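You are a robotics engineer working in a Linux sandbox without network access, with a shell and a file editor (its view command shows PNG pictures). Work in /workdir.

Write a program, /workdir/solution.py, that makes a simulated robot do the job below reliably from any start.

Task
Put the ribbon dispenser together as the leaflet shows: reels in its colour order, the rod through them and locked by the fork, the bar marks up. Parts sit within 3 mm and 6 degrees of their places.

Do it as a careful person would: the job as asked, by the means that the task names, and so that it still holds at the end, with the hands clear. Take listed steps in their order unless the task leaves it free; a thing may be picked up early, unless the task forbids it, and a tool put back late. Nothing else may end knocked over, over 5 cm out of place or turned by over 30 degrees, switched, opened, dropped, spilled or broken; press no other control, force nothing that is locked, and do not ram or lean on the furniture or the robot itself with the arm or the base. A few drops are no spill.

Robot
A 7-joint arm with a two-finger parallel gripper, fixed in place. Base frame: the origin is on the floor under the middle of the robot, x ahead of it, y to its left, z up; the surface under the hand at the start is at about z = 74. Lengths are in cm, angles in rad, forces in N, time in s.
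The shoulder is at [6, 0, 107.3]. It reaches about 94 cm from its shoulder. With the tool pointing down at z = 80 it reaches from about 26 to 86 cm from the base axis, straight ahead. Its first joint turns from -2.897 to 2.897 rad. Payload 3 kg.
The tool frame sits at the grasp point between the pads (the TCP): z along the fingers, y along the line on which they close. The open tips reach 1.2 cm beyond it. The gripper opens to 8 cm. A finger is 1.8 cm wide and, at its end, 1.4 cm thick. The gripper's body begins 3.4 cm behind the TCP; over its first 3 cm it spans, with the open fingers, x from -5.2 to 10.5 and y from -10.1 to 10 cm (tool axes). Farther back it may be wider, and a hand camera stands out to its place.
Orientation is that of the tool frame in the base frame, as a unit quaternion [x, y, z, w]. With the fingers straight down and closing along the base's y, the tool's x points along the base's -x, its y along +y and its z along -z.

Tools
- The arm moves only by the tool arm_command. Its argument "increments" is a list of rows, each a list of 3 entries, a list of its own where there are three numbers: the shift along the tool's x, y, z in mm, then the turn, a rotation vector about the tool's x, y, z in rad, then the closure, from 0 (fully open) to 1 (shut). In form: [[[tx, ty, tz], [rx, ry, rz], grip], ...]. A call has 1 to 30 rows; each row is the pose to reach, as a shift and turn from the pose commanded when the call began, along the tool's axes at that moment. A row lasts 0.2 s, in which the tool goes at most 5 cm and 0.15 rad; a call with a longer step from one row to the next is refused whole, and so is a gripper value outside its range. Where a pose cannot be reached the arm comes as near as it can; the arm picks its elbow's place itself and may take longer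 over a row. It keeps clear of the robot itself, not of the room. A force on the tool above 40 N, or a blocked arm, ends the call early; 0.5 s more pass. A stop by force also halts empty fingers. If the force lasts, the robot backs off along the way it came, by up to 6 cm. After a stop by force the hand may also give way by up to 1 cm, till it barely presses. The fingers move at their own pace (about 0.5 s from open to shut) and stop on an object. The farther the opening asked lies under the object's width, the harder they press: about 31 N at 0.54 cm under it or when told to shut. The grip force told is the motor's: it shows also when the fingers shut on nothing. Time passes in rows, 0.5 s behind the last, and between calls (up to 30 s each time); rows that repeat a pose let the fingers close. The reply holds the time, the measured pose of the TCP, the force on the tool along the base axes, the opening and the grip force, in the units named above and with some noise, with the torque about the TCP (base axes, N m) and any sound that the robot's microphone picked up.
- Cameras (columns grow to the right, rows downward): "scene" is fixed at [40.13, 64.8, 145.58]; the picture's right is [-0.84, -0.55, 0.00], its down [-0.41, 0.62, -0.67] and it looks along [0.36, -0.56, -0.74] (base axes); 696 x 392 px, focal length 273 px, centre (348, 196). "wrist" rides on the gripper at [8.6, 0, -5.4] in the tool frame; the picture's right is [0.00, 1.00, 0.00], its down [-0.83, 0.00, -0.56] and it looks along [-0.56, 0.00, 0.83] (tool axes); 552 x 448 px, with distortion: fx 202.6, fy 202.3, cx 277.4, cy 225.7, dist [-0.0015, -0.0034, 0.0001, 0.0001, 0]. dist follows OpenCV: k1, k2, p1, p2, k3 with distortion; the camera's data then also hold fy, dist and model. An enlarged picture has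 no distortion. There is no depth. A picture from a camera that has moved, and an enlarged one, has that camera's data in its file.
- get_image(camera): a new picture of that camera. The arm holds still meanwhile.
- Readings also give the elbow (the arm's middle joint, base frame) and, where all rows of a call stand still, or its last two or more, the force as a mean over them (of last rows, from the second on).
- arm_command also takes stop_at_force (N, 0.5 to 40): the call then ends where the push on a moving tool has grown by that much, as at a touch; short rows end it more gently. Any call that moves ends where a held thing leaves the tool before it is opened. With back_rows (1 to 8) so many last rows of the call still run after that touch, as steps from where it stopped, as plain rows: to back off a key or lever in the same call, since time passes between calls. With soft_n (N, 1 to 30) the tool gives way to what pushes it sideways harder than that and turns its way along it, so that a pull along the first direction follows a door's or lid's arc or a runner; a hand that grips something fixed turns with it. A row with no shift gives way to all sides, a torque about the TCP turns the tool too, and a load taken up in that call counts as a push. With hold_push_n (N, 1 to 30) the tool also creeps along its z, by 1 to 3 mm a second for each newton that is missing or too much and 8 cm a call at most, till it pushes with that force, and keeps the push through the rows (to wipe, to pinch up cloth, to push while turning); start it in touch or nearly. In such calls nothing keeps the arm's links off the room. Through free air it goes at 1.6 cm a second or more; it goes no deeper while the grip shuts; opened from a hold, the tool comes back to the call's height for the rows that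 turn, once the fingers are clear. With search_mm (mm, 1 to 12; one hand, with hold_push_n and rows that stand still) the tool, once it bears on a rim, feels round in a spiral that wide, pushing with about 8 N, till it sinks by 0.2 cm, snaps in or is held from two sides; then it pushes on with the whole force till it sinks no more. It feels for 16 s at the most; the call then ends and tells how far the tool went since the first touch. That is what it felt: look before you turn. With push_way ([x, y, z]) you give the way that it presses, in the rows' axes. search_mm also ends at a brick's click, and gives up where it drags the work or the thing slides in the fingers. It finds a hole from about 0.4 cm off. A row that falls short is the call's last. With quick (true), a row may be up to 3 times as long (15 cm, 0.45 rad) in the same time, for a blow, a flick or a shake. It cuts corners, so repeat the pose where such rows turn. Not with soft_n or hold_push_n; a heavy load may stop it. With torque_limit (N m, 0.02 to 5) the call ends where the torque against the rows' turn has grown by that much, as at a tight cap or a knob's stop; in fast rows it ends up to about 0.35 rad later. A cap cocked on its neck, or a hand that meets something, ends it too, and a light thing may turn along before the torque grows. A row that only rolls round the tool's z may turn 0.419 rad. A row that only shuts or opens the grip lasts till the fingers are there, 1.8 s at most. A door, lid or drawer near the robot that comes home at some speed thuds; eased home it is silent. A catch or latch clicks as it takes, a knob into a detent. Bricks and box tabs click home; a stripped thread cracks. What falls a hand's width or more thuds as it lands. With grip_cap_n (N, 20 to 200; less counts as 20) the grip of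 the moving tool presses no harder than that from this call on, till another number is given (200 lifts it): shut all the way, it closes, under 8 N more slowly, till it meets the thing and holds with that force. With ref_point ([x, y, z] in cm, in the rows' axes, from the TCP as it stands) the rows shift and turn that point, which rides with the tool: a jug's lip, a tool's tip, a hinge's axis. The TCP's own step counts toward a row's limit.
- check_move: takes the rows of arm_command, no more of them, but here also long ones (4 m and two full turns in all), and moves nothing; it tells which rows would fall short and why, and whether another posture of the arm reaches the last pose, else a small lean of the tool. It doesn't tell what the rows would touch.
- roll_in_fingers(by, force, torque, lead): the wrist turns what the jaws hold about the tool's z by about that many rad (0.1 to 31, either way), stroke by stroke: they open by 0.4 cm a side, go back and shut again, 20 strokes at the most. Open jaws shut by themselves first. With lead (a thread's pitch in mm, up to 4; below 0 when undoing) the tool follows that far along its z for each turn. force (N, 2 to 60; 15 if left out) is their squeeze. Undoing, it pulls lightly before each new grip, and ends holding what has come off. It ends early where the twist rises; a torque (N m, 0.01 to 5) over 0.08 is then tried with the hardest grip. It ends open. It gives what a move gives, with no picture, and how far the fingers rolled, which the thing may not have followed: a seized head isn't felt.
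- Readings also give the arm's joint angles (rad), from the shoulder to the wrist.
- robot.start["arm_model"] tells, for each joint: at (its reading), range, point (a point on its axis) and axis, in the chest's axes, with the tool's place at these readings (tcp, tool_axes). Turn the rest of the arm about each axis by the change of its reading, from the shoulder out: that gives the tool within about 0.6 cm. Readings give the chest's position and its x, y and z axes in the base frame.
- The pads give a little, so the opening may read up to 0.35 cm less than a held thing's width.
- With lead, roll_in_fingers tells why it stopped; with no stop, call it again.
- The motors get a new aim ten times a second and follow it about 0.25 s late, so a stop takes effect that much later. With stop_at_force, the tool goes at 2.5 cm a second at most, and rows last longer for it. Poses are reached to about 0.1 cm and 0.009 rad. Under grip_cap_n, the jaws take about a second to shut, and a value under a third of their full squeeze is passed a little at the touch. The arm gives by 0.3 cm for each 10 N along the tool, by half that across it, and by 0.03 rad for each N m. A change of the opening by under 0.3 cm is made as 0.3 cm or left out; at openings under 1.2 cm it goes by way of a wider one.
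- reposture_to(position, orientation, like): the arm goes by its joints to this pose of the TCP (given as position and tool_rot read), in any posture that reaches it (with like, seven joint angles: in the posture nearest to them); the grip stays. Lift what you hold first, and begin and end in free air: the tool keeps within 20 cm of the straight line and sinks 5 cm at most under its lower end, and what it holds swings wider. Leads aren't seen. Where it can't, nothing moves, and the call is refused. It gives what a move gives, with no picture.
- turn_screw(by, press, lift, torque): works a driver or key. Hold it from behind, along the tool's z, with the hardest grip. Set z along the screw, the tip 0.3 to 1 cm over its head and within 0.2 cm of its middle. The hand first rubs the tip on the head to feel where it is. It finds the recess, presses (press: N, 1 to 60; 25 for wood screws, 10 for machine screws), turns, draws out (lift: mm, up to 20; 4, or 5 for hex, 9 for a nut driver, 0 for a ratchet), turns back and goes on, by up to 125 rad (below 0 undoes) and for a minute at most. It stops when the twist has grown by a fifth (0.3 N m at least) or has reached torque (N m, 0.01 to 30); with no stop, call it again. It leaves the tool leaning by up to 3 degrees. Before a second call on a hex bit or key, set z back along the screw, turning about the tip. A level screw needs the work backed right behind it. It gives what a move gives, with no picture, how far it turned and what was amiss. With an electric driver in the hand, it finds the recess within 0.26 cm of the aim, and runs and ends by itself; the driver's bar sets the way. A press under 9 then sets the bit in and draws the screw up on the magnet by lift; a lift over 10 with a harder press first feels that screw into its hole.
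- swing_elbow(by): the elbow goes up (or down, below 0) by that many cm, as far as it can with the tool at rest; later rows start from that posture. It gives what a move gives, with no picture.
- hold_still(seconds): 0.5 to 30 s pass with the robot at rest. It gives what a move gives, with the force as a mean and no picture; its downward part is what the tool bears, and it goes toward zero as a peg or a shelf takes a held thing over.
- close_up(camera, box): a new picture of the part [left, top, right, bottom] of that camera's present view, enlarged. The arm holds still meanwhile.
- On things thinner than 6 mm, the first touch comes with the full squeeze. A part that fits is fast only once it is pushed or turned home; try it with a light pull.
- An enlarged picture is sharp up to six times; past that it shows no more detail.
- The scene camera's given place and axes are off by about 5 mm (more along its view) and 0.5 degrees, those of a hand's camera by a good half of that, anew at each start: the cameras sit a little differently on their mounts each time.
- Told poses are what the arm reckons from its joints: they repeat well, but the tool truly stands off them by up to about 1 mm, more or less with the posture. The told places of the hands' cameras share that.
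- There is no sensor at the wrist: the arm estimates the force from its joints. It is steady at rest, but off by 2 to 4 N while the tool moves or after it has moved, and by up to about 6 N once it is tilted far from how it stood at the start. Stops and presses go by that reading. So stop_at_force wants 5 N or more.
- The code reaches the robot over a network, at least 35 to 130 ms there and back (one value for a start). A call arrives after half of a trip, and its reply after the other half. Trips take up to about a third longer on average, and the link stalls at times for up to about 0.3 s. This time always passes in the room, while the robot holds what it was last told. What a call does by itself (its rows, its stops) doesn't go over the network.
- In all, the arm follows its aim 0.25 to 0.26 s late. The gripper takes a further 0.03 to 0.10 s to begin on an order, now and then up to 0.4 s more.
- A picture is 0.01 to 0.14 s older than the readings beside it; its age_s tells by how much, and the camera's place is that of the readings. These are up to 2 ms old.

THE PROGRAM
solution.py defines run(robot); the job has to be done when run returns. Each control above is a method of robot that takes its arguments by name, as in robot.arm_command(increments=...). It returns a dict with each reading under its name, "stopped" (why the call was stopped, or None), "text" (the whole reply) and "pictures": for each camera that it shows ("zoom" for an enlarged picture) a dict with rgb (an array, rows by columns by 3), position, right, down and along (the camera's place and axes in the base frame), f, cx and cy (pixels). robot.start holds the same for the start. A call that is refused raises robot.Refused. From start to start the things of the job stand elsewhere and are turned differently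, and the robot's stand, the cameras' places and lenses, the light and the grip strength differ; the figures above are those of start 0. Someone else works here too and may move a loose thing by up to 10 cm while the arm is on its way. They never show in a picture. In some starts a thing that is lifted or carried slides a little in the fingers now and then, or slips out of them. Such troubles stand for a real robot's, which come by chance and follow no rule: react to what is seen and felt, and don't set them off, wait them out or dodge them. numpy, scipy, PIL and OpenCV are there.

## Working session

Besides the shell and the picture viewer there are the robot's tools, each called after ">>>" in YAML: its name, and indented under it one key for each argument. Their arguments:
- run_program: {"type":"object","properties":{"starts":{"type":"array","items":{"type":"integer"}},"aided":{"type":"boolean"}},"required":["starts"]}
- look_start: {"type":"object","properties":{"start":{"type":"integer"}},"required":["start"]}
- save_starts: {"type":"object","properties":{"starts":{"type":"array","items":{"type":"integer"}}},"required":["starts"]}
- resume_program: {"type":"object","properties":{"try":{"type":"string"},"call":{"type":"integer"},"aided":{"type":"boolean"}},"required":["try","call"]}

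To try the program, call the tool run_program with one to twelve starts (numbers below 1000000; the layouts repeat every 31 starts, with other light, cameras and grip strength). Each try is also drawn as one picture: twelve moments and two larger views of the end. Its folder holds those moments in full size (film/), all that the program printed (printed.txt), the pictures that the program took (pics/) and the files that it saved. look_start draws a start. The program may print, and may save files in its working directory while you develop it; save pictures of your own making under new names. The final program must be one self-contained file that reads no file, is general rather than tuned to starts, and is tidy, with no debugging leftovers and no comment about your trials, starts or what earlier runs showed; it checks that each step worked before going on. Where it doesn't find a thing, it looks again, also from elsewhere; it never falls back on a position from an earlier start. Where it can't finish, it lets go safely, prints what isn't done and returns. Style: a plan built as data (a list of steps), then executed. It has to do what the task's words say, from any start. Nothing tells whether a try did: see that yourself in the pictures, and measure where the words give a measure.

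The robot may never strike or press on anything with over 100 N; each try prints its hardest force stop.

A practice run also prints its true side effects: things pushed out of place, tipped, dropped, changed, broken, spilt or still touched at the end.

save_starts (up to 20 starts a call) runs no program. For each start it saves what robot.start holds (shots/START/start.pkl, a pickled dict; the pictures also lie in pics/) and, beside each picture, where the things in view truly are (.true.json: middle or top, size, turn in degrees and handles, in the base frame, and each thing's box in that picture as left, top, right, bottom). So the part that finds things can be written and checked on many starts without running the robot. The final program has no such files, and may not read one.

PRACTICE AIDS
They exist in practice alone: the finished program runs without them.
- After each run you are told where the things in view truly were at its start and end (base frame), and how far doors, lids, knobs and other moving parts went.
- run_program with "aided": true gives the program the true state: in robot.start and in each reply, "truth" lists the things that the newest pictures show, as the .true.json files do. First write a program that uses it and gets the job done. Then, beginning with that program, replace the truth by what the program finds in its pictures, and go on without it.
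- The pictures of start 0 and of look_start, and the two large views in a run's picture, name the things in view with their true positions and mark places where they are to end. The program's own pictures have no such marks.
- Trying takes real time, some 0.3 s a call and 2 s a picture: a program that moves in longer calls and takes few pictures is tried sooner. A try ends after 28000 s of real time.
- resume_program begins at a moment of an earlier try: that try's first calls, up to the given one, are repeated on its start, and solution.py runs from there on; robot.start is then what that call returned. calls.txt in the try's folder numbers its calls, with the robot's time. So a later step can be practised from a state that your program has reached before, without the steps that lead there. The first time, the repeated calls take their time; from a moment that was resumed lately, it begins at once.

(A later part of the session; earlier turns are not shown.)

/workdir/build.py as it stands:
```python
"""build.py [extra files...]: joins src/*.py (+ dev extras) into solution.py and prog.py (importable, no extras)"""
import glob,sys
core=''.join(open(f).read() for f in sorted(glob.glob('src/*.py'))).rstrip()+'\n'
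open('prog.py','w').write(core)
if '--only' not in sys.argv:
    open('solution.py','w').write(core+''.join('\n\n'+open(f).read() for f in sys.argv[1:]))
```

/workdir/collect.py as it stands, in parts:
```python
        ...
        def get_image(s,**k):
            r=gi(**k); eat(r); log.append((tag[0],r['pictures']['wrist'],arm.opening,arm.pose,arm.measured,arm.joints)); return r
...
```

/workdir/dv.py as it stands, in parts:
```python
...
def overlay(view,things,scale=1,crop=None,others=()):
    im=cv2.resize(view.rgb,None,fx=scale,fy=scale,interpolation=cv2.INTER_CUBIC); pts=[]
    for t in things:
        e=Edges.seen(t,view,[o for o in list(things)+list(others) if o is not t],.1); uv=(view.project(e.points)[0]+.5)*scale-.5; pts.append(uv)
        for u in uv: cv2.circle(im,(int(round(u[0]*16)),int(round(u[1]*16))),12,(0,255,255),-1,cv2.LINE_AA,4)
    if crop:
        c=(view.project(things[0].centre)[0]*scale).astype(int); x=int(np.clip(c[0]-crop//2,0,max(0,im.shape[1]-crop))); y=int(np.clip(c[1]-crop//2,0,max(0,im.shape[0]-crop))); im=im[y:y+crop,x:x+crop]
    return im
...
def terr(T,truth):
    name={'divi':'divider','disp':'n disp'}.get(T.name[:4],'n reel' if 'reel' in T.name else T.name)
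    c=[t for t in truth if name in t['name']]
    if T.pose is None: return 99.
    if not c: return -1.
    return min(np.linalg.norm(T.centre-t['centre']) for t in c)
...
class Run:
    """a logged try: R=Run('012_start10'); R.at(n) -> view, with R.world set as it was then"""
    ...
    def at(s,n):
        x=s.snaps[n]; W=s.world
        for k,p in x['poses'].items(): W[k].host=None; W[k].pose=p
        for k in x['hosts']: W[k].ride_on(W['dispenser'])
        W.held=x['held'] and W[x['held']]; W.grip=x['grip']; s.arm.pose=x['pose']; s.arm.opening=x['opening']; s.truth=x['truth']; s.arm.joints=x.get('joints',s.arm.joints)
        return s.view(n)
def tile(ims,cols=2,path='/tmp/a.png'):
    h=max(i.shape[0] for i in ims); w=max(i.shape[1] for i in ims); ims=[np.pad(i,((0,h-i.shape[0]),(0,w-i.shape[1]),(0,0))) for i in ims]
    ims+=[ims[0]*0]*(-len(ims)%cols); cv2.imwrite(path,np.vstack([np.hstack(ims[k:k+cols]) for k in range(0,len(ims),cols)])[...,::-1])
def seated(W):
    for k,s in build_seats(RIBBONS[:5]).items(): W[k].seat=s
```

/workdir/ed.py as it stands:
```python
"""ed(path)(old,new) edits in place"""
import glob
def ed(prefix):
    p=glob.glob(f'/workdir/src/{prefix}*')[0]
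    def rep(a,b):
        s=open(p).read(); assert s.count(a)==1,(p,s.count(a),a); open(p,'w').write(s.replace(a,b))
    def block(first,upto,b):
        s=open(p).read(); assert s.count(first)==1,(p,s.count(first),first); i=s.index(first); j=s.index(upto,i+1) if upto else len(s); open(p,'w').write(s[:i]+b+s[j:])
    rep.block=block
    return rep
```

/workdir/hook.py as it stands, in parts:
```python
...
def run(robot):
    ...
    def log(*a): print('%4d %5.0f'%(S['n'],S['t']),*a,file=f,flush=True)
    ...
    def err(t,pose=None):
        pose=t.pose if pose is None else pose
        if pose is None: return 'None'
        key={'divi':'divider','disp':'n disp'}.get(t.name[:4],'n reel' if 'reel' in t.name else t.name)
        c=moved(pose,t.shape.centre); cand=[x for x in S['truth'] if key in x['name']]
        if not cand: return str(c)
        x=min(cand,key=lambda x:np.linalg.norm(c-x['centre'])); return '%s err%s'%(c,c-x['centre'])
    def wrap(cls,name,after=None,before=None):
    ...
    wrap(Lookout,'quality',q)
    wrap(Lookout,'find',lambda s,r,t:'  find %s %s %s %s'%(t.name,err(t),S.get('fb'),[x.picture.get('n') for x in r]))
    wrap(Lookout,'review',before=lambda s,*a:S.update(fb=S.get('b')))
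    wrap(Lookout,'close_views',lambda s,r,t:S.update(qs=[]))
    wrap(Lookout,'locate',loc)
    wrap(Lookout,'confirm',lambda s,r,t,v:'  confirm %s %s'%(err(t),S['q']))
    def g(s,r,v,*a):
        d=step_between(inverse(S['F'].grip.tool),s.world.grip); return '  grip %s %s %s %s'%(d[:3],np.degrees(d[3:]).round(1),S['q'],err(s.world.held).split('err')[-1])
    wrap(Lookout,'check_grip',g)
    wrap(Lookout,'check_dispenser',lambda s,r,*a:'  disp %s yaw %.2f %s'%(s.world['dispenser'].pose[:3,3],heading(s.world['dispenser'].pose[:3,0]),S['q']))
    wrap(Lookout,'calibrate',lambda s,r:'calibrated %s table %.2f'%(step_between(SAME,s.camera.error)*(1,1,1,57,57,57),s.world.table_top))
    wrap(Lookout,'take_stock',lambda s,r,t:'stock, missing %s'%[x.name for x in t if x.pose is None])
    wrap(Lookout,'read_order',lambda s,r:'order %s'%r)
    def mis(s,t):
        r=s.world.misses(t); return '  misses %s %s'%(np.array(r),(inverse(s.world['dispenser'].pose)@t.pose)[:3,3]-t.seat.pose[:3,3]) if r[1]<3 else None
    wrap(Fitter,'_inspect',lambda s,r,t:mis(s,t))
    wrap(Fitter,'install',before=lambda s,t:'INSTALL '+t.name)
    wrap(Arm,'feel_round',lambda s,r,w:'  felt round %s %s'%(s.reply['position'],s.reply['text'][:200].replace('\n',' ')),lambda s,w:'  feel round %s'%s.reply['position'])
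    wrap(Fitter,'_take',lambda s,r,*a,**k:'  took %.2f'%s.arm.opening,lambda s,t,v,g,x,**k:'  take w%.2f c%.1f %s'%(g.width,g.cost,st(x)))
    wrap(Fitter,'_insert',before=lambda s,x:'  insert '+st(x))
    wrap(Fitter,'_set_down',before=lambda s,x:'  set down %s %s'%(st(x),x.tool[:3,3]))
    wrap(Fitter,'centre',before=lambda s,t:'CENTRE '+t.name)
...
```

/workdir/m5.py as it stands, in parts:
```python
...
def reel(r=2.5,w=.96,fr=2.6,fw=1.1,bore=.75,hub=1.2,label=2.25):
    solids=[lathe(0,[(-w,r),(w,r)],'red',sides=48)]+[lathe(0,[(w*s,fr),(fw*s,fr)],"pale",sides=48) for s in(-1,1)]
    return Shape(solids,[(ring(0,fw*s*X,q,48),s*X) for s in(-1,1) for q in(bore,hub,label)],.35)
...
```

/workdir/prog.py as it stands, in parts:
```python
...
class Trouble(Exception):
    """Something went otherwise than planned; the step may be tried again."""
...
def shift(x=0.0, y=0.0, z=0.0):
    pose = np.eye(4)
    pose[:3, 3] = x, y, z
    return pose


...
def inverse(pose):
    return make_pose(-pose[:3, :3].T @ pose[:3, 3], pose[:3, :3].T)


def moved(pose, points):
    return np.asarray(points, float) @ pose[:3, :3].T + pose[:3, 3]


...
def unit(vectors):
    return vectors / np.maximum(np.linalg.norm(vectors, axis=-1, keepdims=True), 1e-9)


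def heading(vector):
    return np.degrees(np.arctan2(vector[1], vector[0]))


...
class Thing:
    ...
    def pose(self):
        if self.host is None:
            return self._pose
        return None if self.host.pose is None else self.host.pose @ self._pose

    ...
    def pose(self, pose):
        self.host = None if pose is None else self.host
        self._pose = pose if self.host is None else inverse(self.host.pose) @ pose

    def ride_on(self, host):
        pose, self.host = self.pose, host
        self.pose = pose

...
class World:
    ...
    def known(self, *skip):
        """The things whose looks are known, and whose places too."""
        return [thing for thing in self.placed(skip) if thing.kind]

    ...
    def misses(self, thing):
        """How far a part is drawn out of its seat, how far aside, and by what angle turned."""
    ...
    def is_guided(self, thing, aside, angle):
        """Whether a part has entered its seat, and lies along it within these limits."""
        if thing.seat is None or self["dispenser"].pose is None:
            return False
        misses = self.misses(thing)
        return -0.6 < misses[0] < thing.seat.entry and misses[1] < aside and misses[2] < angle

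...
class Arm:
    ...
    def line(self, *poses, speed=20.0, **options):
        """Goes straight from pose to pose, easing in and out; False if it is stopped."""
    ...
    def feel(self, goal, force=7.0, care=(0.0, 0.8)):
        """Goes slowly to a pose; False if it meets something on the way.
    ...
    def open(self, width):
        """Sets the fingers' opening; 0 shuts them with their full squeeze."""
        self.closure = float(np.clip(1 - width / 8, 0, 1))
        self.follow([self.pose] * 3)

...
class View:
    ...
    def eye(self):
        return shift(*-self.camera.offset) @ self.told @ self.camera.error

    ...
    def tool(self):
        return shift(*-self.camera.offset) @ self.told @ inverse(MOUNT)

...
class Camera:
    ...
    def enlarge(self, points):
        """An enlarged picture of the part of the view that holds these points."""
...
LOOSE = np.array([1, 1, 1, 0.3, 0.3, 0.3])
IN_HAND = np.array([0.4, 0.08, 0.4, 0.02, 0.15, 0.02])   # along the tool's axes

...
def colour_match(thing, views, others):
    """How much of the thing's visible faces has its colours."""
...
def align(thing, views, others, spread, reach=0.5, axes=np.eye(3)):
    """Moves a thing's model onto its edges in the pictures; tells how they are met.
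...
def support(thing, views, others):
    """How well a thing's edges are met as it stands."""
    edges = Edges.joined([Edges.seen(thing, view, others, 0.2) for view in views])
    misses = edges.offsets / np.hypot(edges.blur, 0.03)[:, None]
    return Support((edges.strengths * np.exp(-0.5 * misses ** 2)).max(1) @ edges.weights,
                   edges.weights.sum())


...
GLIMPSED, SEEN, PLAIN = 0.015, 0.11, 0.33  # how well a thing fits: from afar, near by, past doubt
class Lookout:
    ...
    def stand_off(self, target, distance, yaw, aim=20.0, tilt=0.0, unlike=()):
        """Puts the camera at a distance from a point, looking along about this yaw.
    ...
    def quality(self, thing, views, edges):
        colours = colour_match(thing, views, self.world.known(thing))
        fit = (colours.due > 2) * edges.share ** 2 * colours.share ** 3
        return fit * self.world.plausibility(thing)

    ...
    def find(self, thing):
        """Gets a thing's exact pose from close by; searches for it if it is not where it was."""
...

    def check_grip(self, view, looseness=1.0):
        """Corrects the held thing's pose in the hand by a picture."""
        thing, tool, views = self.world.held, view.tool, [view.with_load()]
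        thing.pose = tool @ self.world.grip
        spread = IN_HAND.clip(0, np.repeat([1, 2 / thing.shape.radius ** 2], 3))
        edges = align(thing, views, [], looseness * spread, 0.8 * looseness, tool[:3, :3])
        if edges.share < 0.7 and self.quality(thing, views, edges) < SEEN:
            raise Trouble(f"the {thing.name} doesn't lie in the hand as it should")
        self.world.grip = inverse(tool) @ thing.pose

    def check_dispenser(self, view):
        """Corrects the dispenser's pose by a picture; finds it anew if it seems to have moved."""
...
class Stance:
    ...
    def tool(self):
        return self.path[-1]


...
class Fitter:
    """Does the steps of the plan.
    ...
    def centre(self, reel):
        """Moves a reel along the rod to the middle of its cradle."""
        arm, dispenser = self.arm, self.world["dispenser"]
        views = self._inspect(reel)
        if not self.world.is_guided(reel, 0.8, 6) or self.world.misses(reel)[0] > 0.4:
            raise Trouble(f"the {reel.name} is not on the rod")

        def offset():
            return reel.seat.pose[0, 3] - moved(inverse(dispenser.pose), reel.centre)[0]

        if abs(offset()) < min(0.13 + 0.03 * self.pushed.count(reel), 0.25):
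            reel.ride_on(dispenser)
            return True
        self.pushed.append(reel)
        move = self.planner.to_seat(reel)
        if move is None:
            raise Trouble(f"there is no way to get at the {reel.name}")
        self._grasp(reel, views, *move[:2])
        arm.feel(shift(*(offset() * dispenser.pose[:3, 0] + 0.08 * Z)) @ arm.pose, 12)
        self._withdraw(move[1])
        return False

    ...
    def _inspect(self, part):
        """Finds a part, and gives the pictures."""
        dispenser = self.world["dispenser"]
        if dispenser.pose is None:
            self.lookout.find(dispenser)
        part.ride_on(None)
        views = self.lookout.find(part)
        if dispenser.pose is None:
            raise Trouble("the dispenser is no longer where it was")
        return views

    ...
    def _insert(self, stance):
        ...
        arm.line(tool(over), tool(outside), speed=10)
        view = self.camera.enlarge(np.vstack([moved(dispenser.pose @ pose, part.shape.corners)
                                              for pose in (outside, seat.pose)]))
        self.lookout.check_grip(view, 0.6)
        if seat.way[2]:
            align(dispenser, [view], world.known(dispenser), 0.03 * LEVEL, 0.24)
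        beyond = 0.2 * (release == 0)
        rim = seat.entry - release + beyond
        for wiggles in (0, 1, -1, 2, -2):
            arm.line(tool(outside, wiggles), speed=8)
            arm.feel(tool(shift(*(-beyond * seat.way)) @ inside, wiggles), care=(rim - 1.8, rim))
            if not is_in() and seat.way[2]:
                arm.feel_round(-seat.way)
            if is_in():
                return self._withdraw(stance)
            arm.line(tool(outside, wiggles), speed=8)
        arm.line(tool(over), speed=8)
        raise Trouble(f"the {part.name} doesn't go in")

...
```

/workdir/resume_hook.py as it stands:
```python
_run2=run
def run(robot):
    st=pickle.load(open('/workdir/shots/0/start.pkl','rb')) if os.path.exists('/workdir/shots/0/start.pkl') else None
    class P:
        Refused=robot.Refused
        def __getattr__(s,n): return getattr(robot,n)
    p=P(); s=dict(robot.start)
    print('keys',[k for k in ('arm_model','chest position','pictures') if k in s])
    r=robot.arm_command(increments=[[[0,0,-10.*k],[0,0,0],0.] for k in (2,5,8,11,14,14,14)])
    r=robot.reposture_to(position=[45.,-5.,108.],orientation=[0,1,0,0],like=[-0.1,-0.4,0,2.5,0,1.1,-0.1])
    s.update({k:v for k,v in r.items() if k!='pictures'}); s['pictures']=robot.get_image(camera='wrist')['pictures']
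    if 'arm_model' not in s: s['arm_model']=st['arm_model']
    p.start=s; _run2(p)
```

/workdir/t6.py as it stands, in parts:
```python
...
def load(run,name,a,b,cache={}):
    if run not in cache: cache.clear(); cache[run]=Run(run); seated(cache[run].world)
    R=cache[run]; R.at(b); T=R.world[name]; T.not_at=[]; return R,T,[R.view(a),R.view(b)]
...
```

```bash
cd /workdir && cat > /tmp/e1.py <<'E'
import sys; sys.path.insert(0,'/workdir')
from dv import *
R=Run('030_start129'); W=R.world; seated(W); ims=[]
for a,b,name in [(534,536,'yellow reel'),(542,544,'yellow reel'),(570,572,'green reel')]:
    va=R.at(a); vb=R.at(b); R.at(min(k for k in R.snaps if k>b)); T=W[name]; T.ride_on(None); D=W['dispenser']; views=[va,vb]; others=W.known(T); found=T.pose
    print(name,np.array(W.misses(T)),support(T,views,others),colour_match(T,views,others).share, np.degrees(np.arccos(unit(va.eye[:3,3]-T.centre)@unit(vb.eye[:3,3]-T.centre))))
    if a==534: ims+=[overlay(v,[T],5,480,others) for v in views]
    T.pose=D.pose@T.seat.pose
    e=align(T,views,others,np.r_[.4,.04,.04,.01,.01,.01],.6,D.pose[:3,:3])
    print('  on rod',(inverse(D.pose)@T.pose)[:3,3]-T.seat.pose[:3,3],e,colour_match(T,views,others).share,terr(T,R.truth))
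    if a==534: ims+=[overlay(v,[T],5,480,others) for v in views]
tile(ims,4)
E
python3 /tmp/e1.py | sed 's/np.float64//g'
```

```text
yellow reel [0.876 0.316 1.733] Support(met=(36.11696577929124), due=(72.9778182697103)) 0.9218360154027828 35.37493316021672
  on rod [0.294 0.013 0.033] Support(met=(26.261961688490945), due=(61.84663763539513)) 0.8015007349218867 0.26667898158602765
yellow reel [0.858 0.319 1.63 ] Support(met=(35.6399331488956), due=(72.90548218331863)) 0.9224381658687982 35.1676676461726
  on rod [0.296 0.019 0.031] Support(met=(26.212869444641154), due=(61.831370259802796)) 0.7939493988217807 0.2717147929001786
green reel [-0.408  0.144  0.592] Support(met=(37.61819797434923), due=(70.70104589316855)) 0.9113904512614693 34.663378616209336
  on rod [0.004 0.018 0.008] Support(met=(32.18375233569037), due=(70.60870966187159)) 0.9147576009890864 0.042903976714093045
```

View /tmp/a.png

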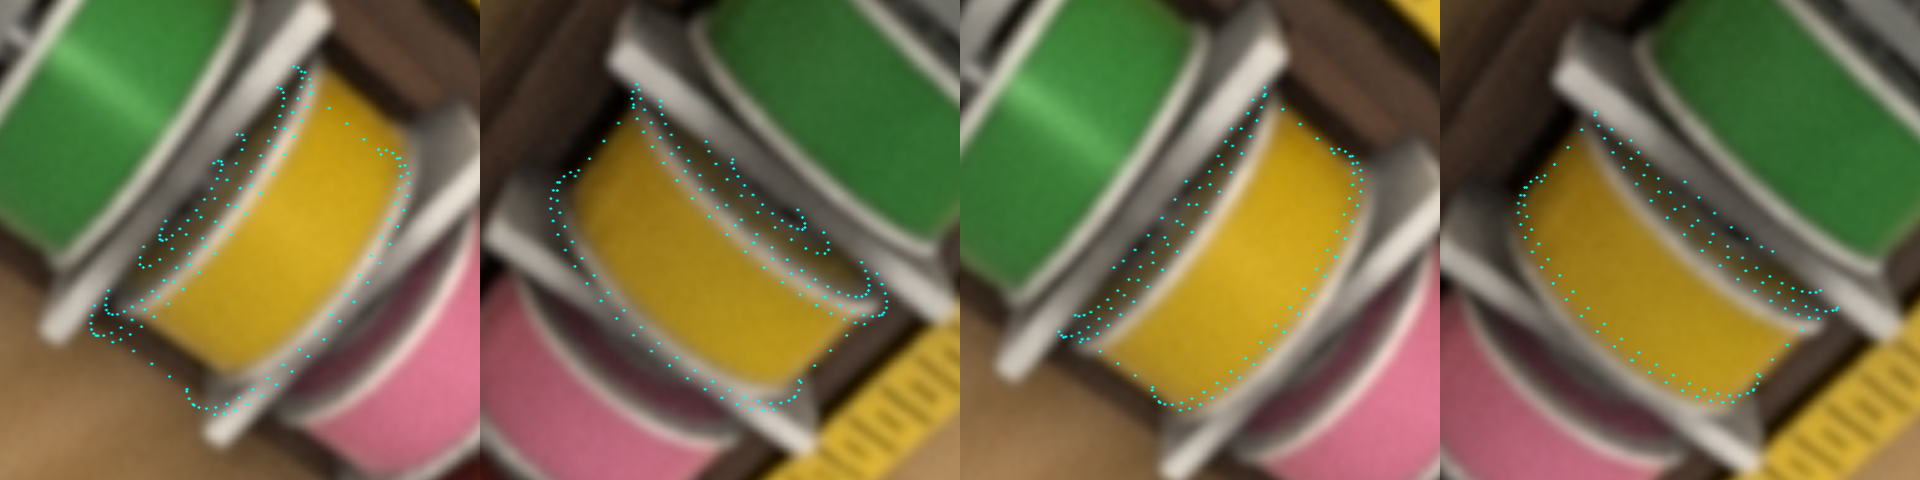

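```bash
cd /workdir && cat > /tmp/e3.py <<'E'
import glob,re,numpy as np
E=[];ends=[]
for f in sorted(glob.glob('/workdir/runs/0[23][480]_*/log.txt')):
    if '/020_' in f: continue
    c=False;n=0
    for l in open(f):
        if 'CENTRE' in l: c=True;n+=1
        elif c and (m:=re.search(r'find \w+ reel .*err\[(.*?)\]',l)): e=np.array(m[1].split(),float); E.append([np.hypot(*e[:2]),abs(e[2])]); c=False
        if 'END' in l and n: v=[float(x) for x in re.findall(r' (\d+\.\d+)',l.split('END')[1])]; ends.append((n,max(v[4:9]),max(v[:4]),*v[9:]))
E=np.array(E); print(len(E),np.percentile(E,[50,90,97,100],axis=0).round(2).T); ends=np.array(ends); print(np.percentile(ends,[50,90,100],axis=0).T.round(2))
E
python3 /tmp/e3.py; sed -n 152,200p src/50_view.py; grep -n "def reel_shape" -A16 src/20_shapes.py
```

```text
196 [[0.06 0.19 0.26 0.32]
 [0.05 0.22 0.68 0.87]]
[[ 5.    7.   16.  ]
 [ 0.14  0.18  0.27]
 [ 0.11  0.18  0.2 ]
 [ 0.12  0.18  0.22]
 [ 0.09  0.16  0.2 ]
 [ 0.08  0.12  0.15]]
class Camera:
    """The wrist camera, and what has been learnt of its mount and its colours."""

    def __init__(self, robot, arm):
        self.robot, self.arm = robot, arm
        self.error = np.eye(4)       # its true pose in its told one
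        self.offset = np.zeros(3)    # how far its told place is from the one the tool's gives
        self.doubt = 0.5
        picture = robot.start["pictures"]["wrist"]
        wood = table_colour(picture["rgb"])
        self.wood = WOOD_RGB if wood is None else wood
        self.offsets = []
        self.first = self._view(picture)

    def _view(self, picture):
        world = self.arm.world
        solids = world.held.shape.solids if world.held else ()
        view = View(picture, self, self.arm.opening,
                    [moved(world.grip, solid.corners) for solid in solids])
        self.offsets.append(view.told[:3, 3] - (self.arm.pose @ MOUNT)[:3, 3])
        return view

    def take(self):
        return self._view(self.robot.get_image(camera="wrist")["pictures"]["wrist"])

    def enlarge(self, points):
        """An enlarged picture of the part of the view that holds these points."""
        lens, eye = self.first, self.arm.pose @ MOUNT @ self.error
        local = moved(inverse(eye), points)
        pixels = lens.middle + lens.f * local[:, :2] / np.maximum(local[:, 2:], 0.5)
        low, high = (corner.clip(0, lens.size) for corner in (pixels.min(0), pixels.max(0)))
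        size = lens.size * np.clip(np.max((high - low + 14) / lens.size), 1 / 6, 0.9)
        corner = ((low + high - size) / 2).clip(0, lens.size - size)
        frame = [int(value) for value in (*corner, *(corner + size))]
        return self._view(self.robot.close_up(camera="wrist", box=frame)["pictures"]["zoom"])


class TableMap:
    """The table's plane seen from above: where wood shows in some picture, and where not."""
    CELL = 0.5

    def __init__(self, views, height):
        axis = np.arange(-110, 130, self.CELL)
        self.points = np.dstack([*np.meshgrid(axis, axis), np.full((len(axis),) * 2, height)])
        self.colours = np.array([view.colours_at(self.points) for view in views])
        self.seen = (self.colours != UNSEEN).any(0)
        wood = ndimage.binary_opening(self.shows("wood"), iterations=2)
        patches, count = ndimage.label(wood)
        if count == 0:
180:def reel_shape(colour):
181-    bore, hub, label = 0.78, 1.3, 2.2
182-
183-    def paint(points, colours):
184-        radius = np.hypot(points[:, 1], points[:, 2])
185-        face = np.abs(points[:, 0]) > 1.09
186-        colours = np.where(face & (radius > hub) & (radius < label), COLOURS.index(colour), colours)
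187-        return np.where(face & (radius < bore), -1, colours)
188-
189-    solids = [lathe(0, [(-0.93, 2.45), (0.93, 2.45)], colour)]
190-    solids += [lathe(0, [(0.93 * side, 2.6), (1.1 * side, 2.6)], "pale") for side in (-1, 1)]
191-    marks = [(ring(0, 1.1 * side * X, radius), side * X)
192-             for side in (-1, 1) for radius in (bore, hub, label)]
193-    return Shape(solids, marks, 0.35, paint)
194-
195-
196-def divider_shape():
```

```bash
cd /workdir && python3 - <<'E'
from ed import ed
r=ed('70')
r('''    def check_grip(self, view, looseness=1.0):
''','''    def gauge(self, reel):
        """Gets a reel's exact place along the rod, looking across that; gives the pictures."""
        world, dispenser = self.world, self.world["dispenser"]
        across = dispenser.pose[:3, 1] * np.sign(dispenser.pose[:3, 1] @ -self.arm.pose[:3, 0])
        self.stand_off(moved(dispenser.pose, reel.seat.pose[:3, 3]), 17,
                       heading(across) + self.arm.random.uniform(-8, 8), 25)
        self.check_dispenser(self.camera.enlarge(moved(dispenser.pose, dispenser.shape.corners)))
        reel.pose = dispenser.pose @ reel.seat.pose
        views = [self.camera.enlarge(moved(reel.pose, 1.3 * reel.shape.corners))]
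        for reach in (0.7, 0.3):
            edges = align(reel, views, world.known(reel), ON_ROD, reach, dispenser.pose[:3, :3])
        if self.quality(reel, views, edges) < SEEN:
            raise Trouble(f"the {reel.name} is not to be seen on the rod")
        return views

    def check_grip(self, view, looseness=1.0):
''')
r=ed('60')
r('''IN_HAND = np.array(''','''ON_ROD = np.array([0.4, 0.05, 0.03, 0.001, 0.02, 0.02])   # along the dispenser's axes
IN_HAND = np.array(''')
r=ed('90')
r('''        views = self._inspect(reel)
        if not self.world.is_guided(reel, 0.8, 6) or self.world.misses(reel)[0] > 0.4:
            raise Trouble(f"the {reel.name} is not on the rod")

''','''        if dispenser.pose is None:
            self.lookout.find(dispenser)
        views = self.lookout.gauge(reel)

''')
r('''        if abs(offset()) < min(0.13 + 0.03 * self.pushed.count(reel), 0.25):
            reel.ride_on(dispenser)
            return True
''','''        if abs(offset()) < min(0.1 + 0.03 * self.pushed.count(reel), 0.25):
            return True
''')
r('''        for wiggles in (0, 1, -1, 2, -2):
            arm.line(tool(outside, wiggles), speed=8)
            arm.feel(tool(shift(*(-beyond * seat.way)) @ inside, wiggles), care=(rim - 1.8, rim))
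''','''        care = (0 if seat.way[2] else rim - 1.8, rim)
        for wiggles in (0, 1, -1, 2, -2):
            arm.line(tool(outside, wiggles), speed=8)
            arm.feel(tool(shift(*(-beyond * seat.way)) @ inside, wiggles), care=care)
''')
E
cat > mkstate.py <<'E'
"""mkstate.py run call: writes state_hook.py, which restores the world as that run had it at a picture"""
import pickle,sys
d=pickle.load(open(f'runs/{sys.argv[1]}/snaps.pkl','rb')); x=[s for s in d['snaps'] if s['n']<=int(sys.argv[2])][-1]
def L(a): return None if a is None else a.tolist()
st=dict(world={k:(L(p),s and [c.tolist() for c in s]) for k,(p,s) in d['world'].items() if s},poses={k:L(p) for k,p in x['poses'].items()},hosts=x['hosts'],error=L(x['error']),offset=L(x['offset']),wood=L(x['wood']))
s=open('state_hook.py').read(); open('state_hook.py','w').write('STATE=%r\n'%st+s[s.index('\n'):].lstrip('\n').join(['\n','']))
E
python3 - <<'E'
s=open('/workdir/hook.py').read()
s=s.replace("    wrap(Lookout,'check_grip',g)\n","""    wrap(Lookout,'check_grip',g)
    def gg(s,r,t):
        D=s.world['dispenser']; T=[x for x in S['truth'] if x['name']=='ribbon dispenser']; o=(inverse(D.pose)@t.pose)[:3,3]-t.seat.pose[:3,3]
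        return '  gauge %s %s %s disp %s'%(o,err(t),S['q'],err(D).split('err')[-1])
    wrap(Lookout,'gauge',gg)
""")
open('/workdir/hook.py','w').write(s)
E
python3 mkstate.py 030_start129 524; grep -m2 "CENTRE" runs/030_start129/log.txt; cat > all_in.py <<'E'
_r0=Fitter.survey
def _r1(s):
    _r0(s)
    for t in s.world.things.values():
        if t.kind and not t.kind.level and t.name!='purple reel': t.ride_on(s.world['dispenser'])
    return True
Fitter.survey=_r1
Fitter.install=lambda s,p:True
E
python3 build.py hook.py state_hook.py all_in.py resume_hook.py; awk 'length>100' src/*.py
```

```text
 520  1100 CENTRE red reel
 524  1107 CENTRE pink reel
```

>>> resume_program:
  try: "030_start129"
  call: 524
  aided: true

```text
start 129: the program ran to its end; ended at 1128 s after 22 calls; force stops 1, the hardest at 96 N; side effects: none; picture: runs/037_start129/film.png
truly, at the start (base frame, cm): ribbon dispenser middle [38.8, 47.9, 77.2], turned -122.0 degrees; ribbon reel middle [23.1, 64.8, 77.2], turned -45.0 degrees; ribbon reel middle [34.0, 67.5, 77.2], turned -45.0 degrees; ribbon reel middle [21.0, 82.9, 75.1], turned -81.0 degrees; ribbon reel middle [12.8, 74.5, 75.1], turned -101.0 degrees; ribbon reel middle [29.9, 71.6, 77.2], turned -45.0 degrees; reel divider middle [66.2, 47.8, 76.8], turned -44.0 degrees; reel divider middle [68.7, 45.4, 76.8], turned -44.0 degrees; reel divider middle [71.3, 42.9, 76.8], turned -44.0 degrees; reel divider middle [73.8, 40.5, 76.8], turned -44.0 degrees; reel rod middle [66.9, 32.3, 76.8], turned -44.0 degrees; locking fork middle [78.0, 27.8, 75.2], turned -54.0 degrees; measuring bar middle [59.5, 21.9, 74.7], turned -7.0 degrees; purple ribbon reel middle [27.2, 60.7, 77.2], turned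 -45.0 degrees; parts board middle [70.8, 37.5, 75.6], turned -44.0 degrees
truly, at the end (base frame, cm): ribbon dispenser middle [41.5, 52.0, 77.2], turned -122.0 degrees; ribbon reel middle [45.7, 56.7, 78.0], turned -122.0 degrees; ribbon reel middle [43.9, 53.8, 78.0], turned 59.0 degrees; ribbon reel middle [42.1, 50.9, 78.0], turned 58.0 degrees; ribbon reel middle [40.3, 48.0, 78.0], turned -122.0 degrees; ribbon reel middle [38.5, 45.0, 78.0], turned 58.0 degrees; reel divider middle [44.8, 55.2, 77.4], turned -121.0 degrees; reel divider middle [43.0, 52.3, 77.4], turned -122.0 degrees; reel divider middle [41.3, 49.4, 77.4], turned 59.0 degrees; reel divider middle [39.5, 46.6, 77.4], turned -122.0 degrees; reel rod middle [41.9, 50.3, 78.0], turned -122.0 degrees; locking fork middle [47.0, 58.8, 79.6], turned 58.0 degrees; measuring bar middle [37.4, 53.8, 76.1], turned -121.0 degrees; purple ribbon reel middle [27.2, 60.8, 77.2], turned -45.0 degrees
keys ['arm_model', 'chest position', 'pictures']
Done.
END div 0.04, div 0.05, div 0.14, div 0.13, red 0.04, pin 0.03, yel 0.03, gre 0.04, blu 0.14, rod 0.22, for 0.09, bar 0.11
calls 17 pictures 10 robot s 1128 real s 17
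```

```bash
cd /workdir && cat runs/037_start129/log.txt | cut -c1-170; tail -24 runs/037_start129/calls.txt | head -9; ls runs/037_start129
```

```text
   0     0   survey
   0     0 order ['red', 'pink', 'yellow', 'green', 'blue']
   0     0   make_room
   0     0 INSTALL divider 1
   0     0 INSTALL divider 2
   0     0 INSTALL divider 3
   0     0 INSTALL divider 4
   0     0 INSTALL red reel
   0     0 INSTALL pink reel
   0     0 INSTALL yellow reel
   0     0 INSTALL green reel
   0     0 INSTALL blue reel
   0     0   make_room
   0     0 INSTALL rod
   0     0 INSTALL fork
   0     0 INSTALL bar
   0     0 CENTRE red reel
   3  1116   disp [42.12 50.9  73.97] yaw -121.52 q0.00(e0.16)
   4  1116   gauge [-0.07 -0.04  0.05] [45.68 56.77 78.04] err[-0.02  0.07  0.04] q1.21(e0.83) disp [ 0.04 -0.01 -0.03]
   4  1116 CENTRE pink reel
   6  1119   disp [42.12 50.86 73.97] yaw -121.53 q0.36(e0.63)
   7  1119   gauge [-0.04 -0.05  0.08] [43.87 53.83 78.07] err[-0.03  0.03  0.07] q1.09(e0.83) disp [ 0.03 -0.05 -0.03]
   7  1119 CENTRE yellow reel
   9  1121   disp [42.12 50.89 73.97] yaw -121.51 q0.40(e0.66)
  10  1121   gauge [ 0.   -0.04  0.09] [42.09 50.91 78.08] err[-0.01  0.01  0.08] q0.98(e0.81) disp [ 0.04 -0.02 -0.03]
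  10  1121 CENTRE green reel
  12  1123   disp [42.1  50.89 73.97] yaw -121.46 q0.38(e0.65)
  13  1123   gauge [ 0.   -0.04  0.07] [40.3  48.01 78.06] err[-0.    0.01  0.06] q1.13(e0.80) disp [ 0.02 -0.02 -0.03]
  13  1123 CENTRE blue reel
  15  1124   disp [42.13 50.91 73.97] yaw -121.44 q0.36(e0.63)
  16  1124   gauge [ 0.09 -0.05  0.05] [38.49 45.06 78.04] err[-0.01  0.06  0.04] q1.26(e0.84) disp [ 0.04  0.   -0.03]
  16  1124   finish
  17  1128 END div 0.04, div 0.05, div 0.14, div 0.13, red 0.04, pin 0.03, yel 0.03, gre 0.04, blu 0.14, rod 0.22, for 0.09, bar 0.11
523 1107.2 s reposture_to
524 1107.3 s get_image
525 1109.3 s arm_command
526 1111.7 s reposture_to
527 1111.8 s get_image
528 1113.7 s reposture_to
529 1116.2 s reposture_to
530 1116.3 s close_up
531 1117.4 s close_up
calls.txt
film
film.png
log.txt
pics
printed.txt
snaps.pkl
solution.py
```

```bash
cd /workdir && cat > solution.py <<'E'
def run(robot):
    r=robot.arm_command(increments=[[[0,0,-10.*k],[0,0,0],0.] for k in (2,5,8,11,14,14,14)])
    print(r['stopped'],r['position'],r['joint angles'])
    r=robot.reposture_to(position=[45.,-5.,108.],orientation=[0,1,0,0],like=[-0.1,-0.4,0,2.5,0,1.1,-0.1])
    print(r['stopped'],r['position'],r['joint angles'])
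E
```

```text
(no output)
```

>>> resume_program:
  try: "030_start129"
  call: 524
  aided: true

```text
start 129: the program ran to its end; ended at 1112 s after 2 calls; force stops 1, the hardest at 60 N; side effects: none; picture: runs/038_start129/film.png
truly, at the start (base frame, cm): ribbon dispenser middle [38.8, 47.9, 77.2], turned -122.0 degrees; ribbon reel middle [23.1, 64.8, 77.2], turned -45.0 degrees; ribbon reel middle [34.0, 67.5, 77.2], turned -45.0 degrees; ribbon reel middle [21.0, 82.9, 75.1], turned -81.0 degrees; ribbon reel middle [12.8, 74.5, 75.1], turned -101.0 degrees; ribbon reel middle [29.9, 71.6, 77.2], turned -45.0 degrees; reel divider middle [66.2, 47.8, 76.8], turned -44.0 degrees; reel divider middle [68.7, 45.4, 76.8], turned -44.0 degrees; reel divider middle [71.3, 42.9, 76.8], turned -44.0 degrees; reel divider middle [73.8, 40.5, 76.8], turned -44.0 degrees; reel rod middle [66.9, 32.3, 76.8], turned -44.0 degrees; locking fork middle [78.0, 27.8, 75.2], turned -54.0 degrees; measuring bar middle [59.5, 21.9, 74.7], turned -7.0 degrees; purple ribbon reel middle [27.2, 60.7, 77.2], turned -45.0 degrees; parts board middle [70.8, 37.5, 75.6], turned -44.0 degrees
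truly, at the end (base frame, cm): ribbon dispenser middle [41.5, 52.0, 77.2], turned -122.0 degrees; ribbon reel middle [45.7, 56.7, 78.0], turned -122.0 degrees; ribbon reel middle [43.9, 53.8, 78.0], turned 59.0 degrees; ribbon reel middle [42.1, 50.9, 78.0], turned 58.0 degrees; ribbon reel middle [40.3, 48.0, 78.0], turned -122.0 degrees; ribbon reel middle [38.5, 45.0, 78.0], turned 58.0 degrees; reel divider middle [44.8, 55.2, 77.4], turned -121.0 degrees; reel divider middle [43.0, 52.3, 77.4], turned -122.0 degrees; reel divider middle [41.3, 49.4, 77.4], turned 59.0 degrees; reel divider middle [39.5, 46.6, 77.4], turned -122.0 degrees; reel rod middle [41.9, 50.3, 78.0], turned -122.0 degrees; locking fork middle [47.0, 58.8, 79.6], turned 58.0 degrees; measuring bar middle [37.4, 53.8, 76.1], turned -121.0 degrees
None [47.35, 57.38, 101.53] [0.941, 0.545, 0.007, 1.44, -0.007, 1.157, 0.571]
the force on the tool passed its limit at 60 N (the readings are from after the stop); the commanded pose is now the measured one [52.2, 4.56, 109.4] [0.115, -0.274, -0.017, 2.313, -0.002, 1.091, 0.019]
```

```bash
cd /workdir && cat > resume_hook.py <<'E'
_run2=run
def run(robot):
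    class P:
        Refused=robot.Refused
        def __getattr__(s,n): return getattr(robot,n)
    p=P(); s=dict(robot.start)
    s.update({k:v for k,v in robot.hold_still(seconds=0.5).items() if k!='pictures'}); s['pictures']=robot.get_image(camera='wrist')['pictures']
    p.start=s; _run2(p)
E
python3 build.py hook.py
```

```text
(no output)
```

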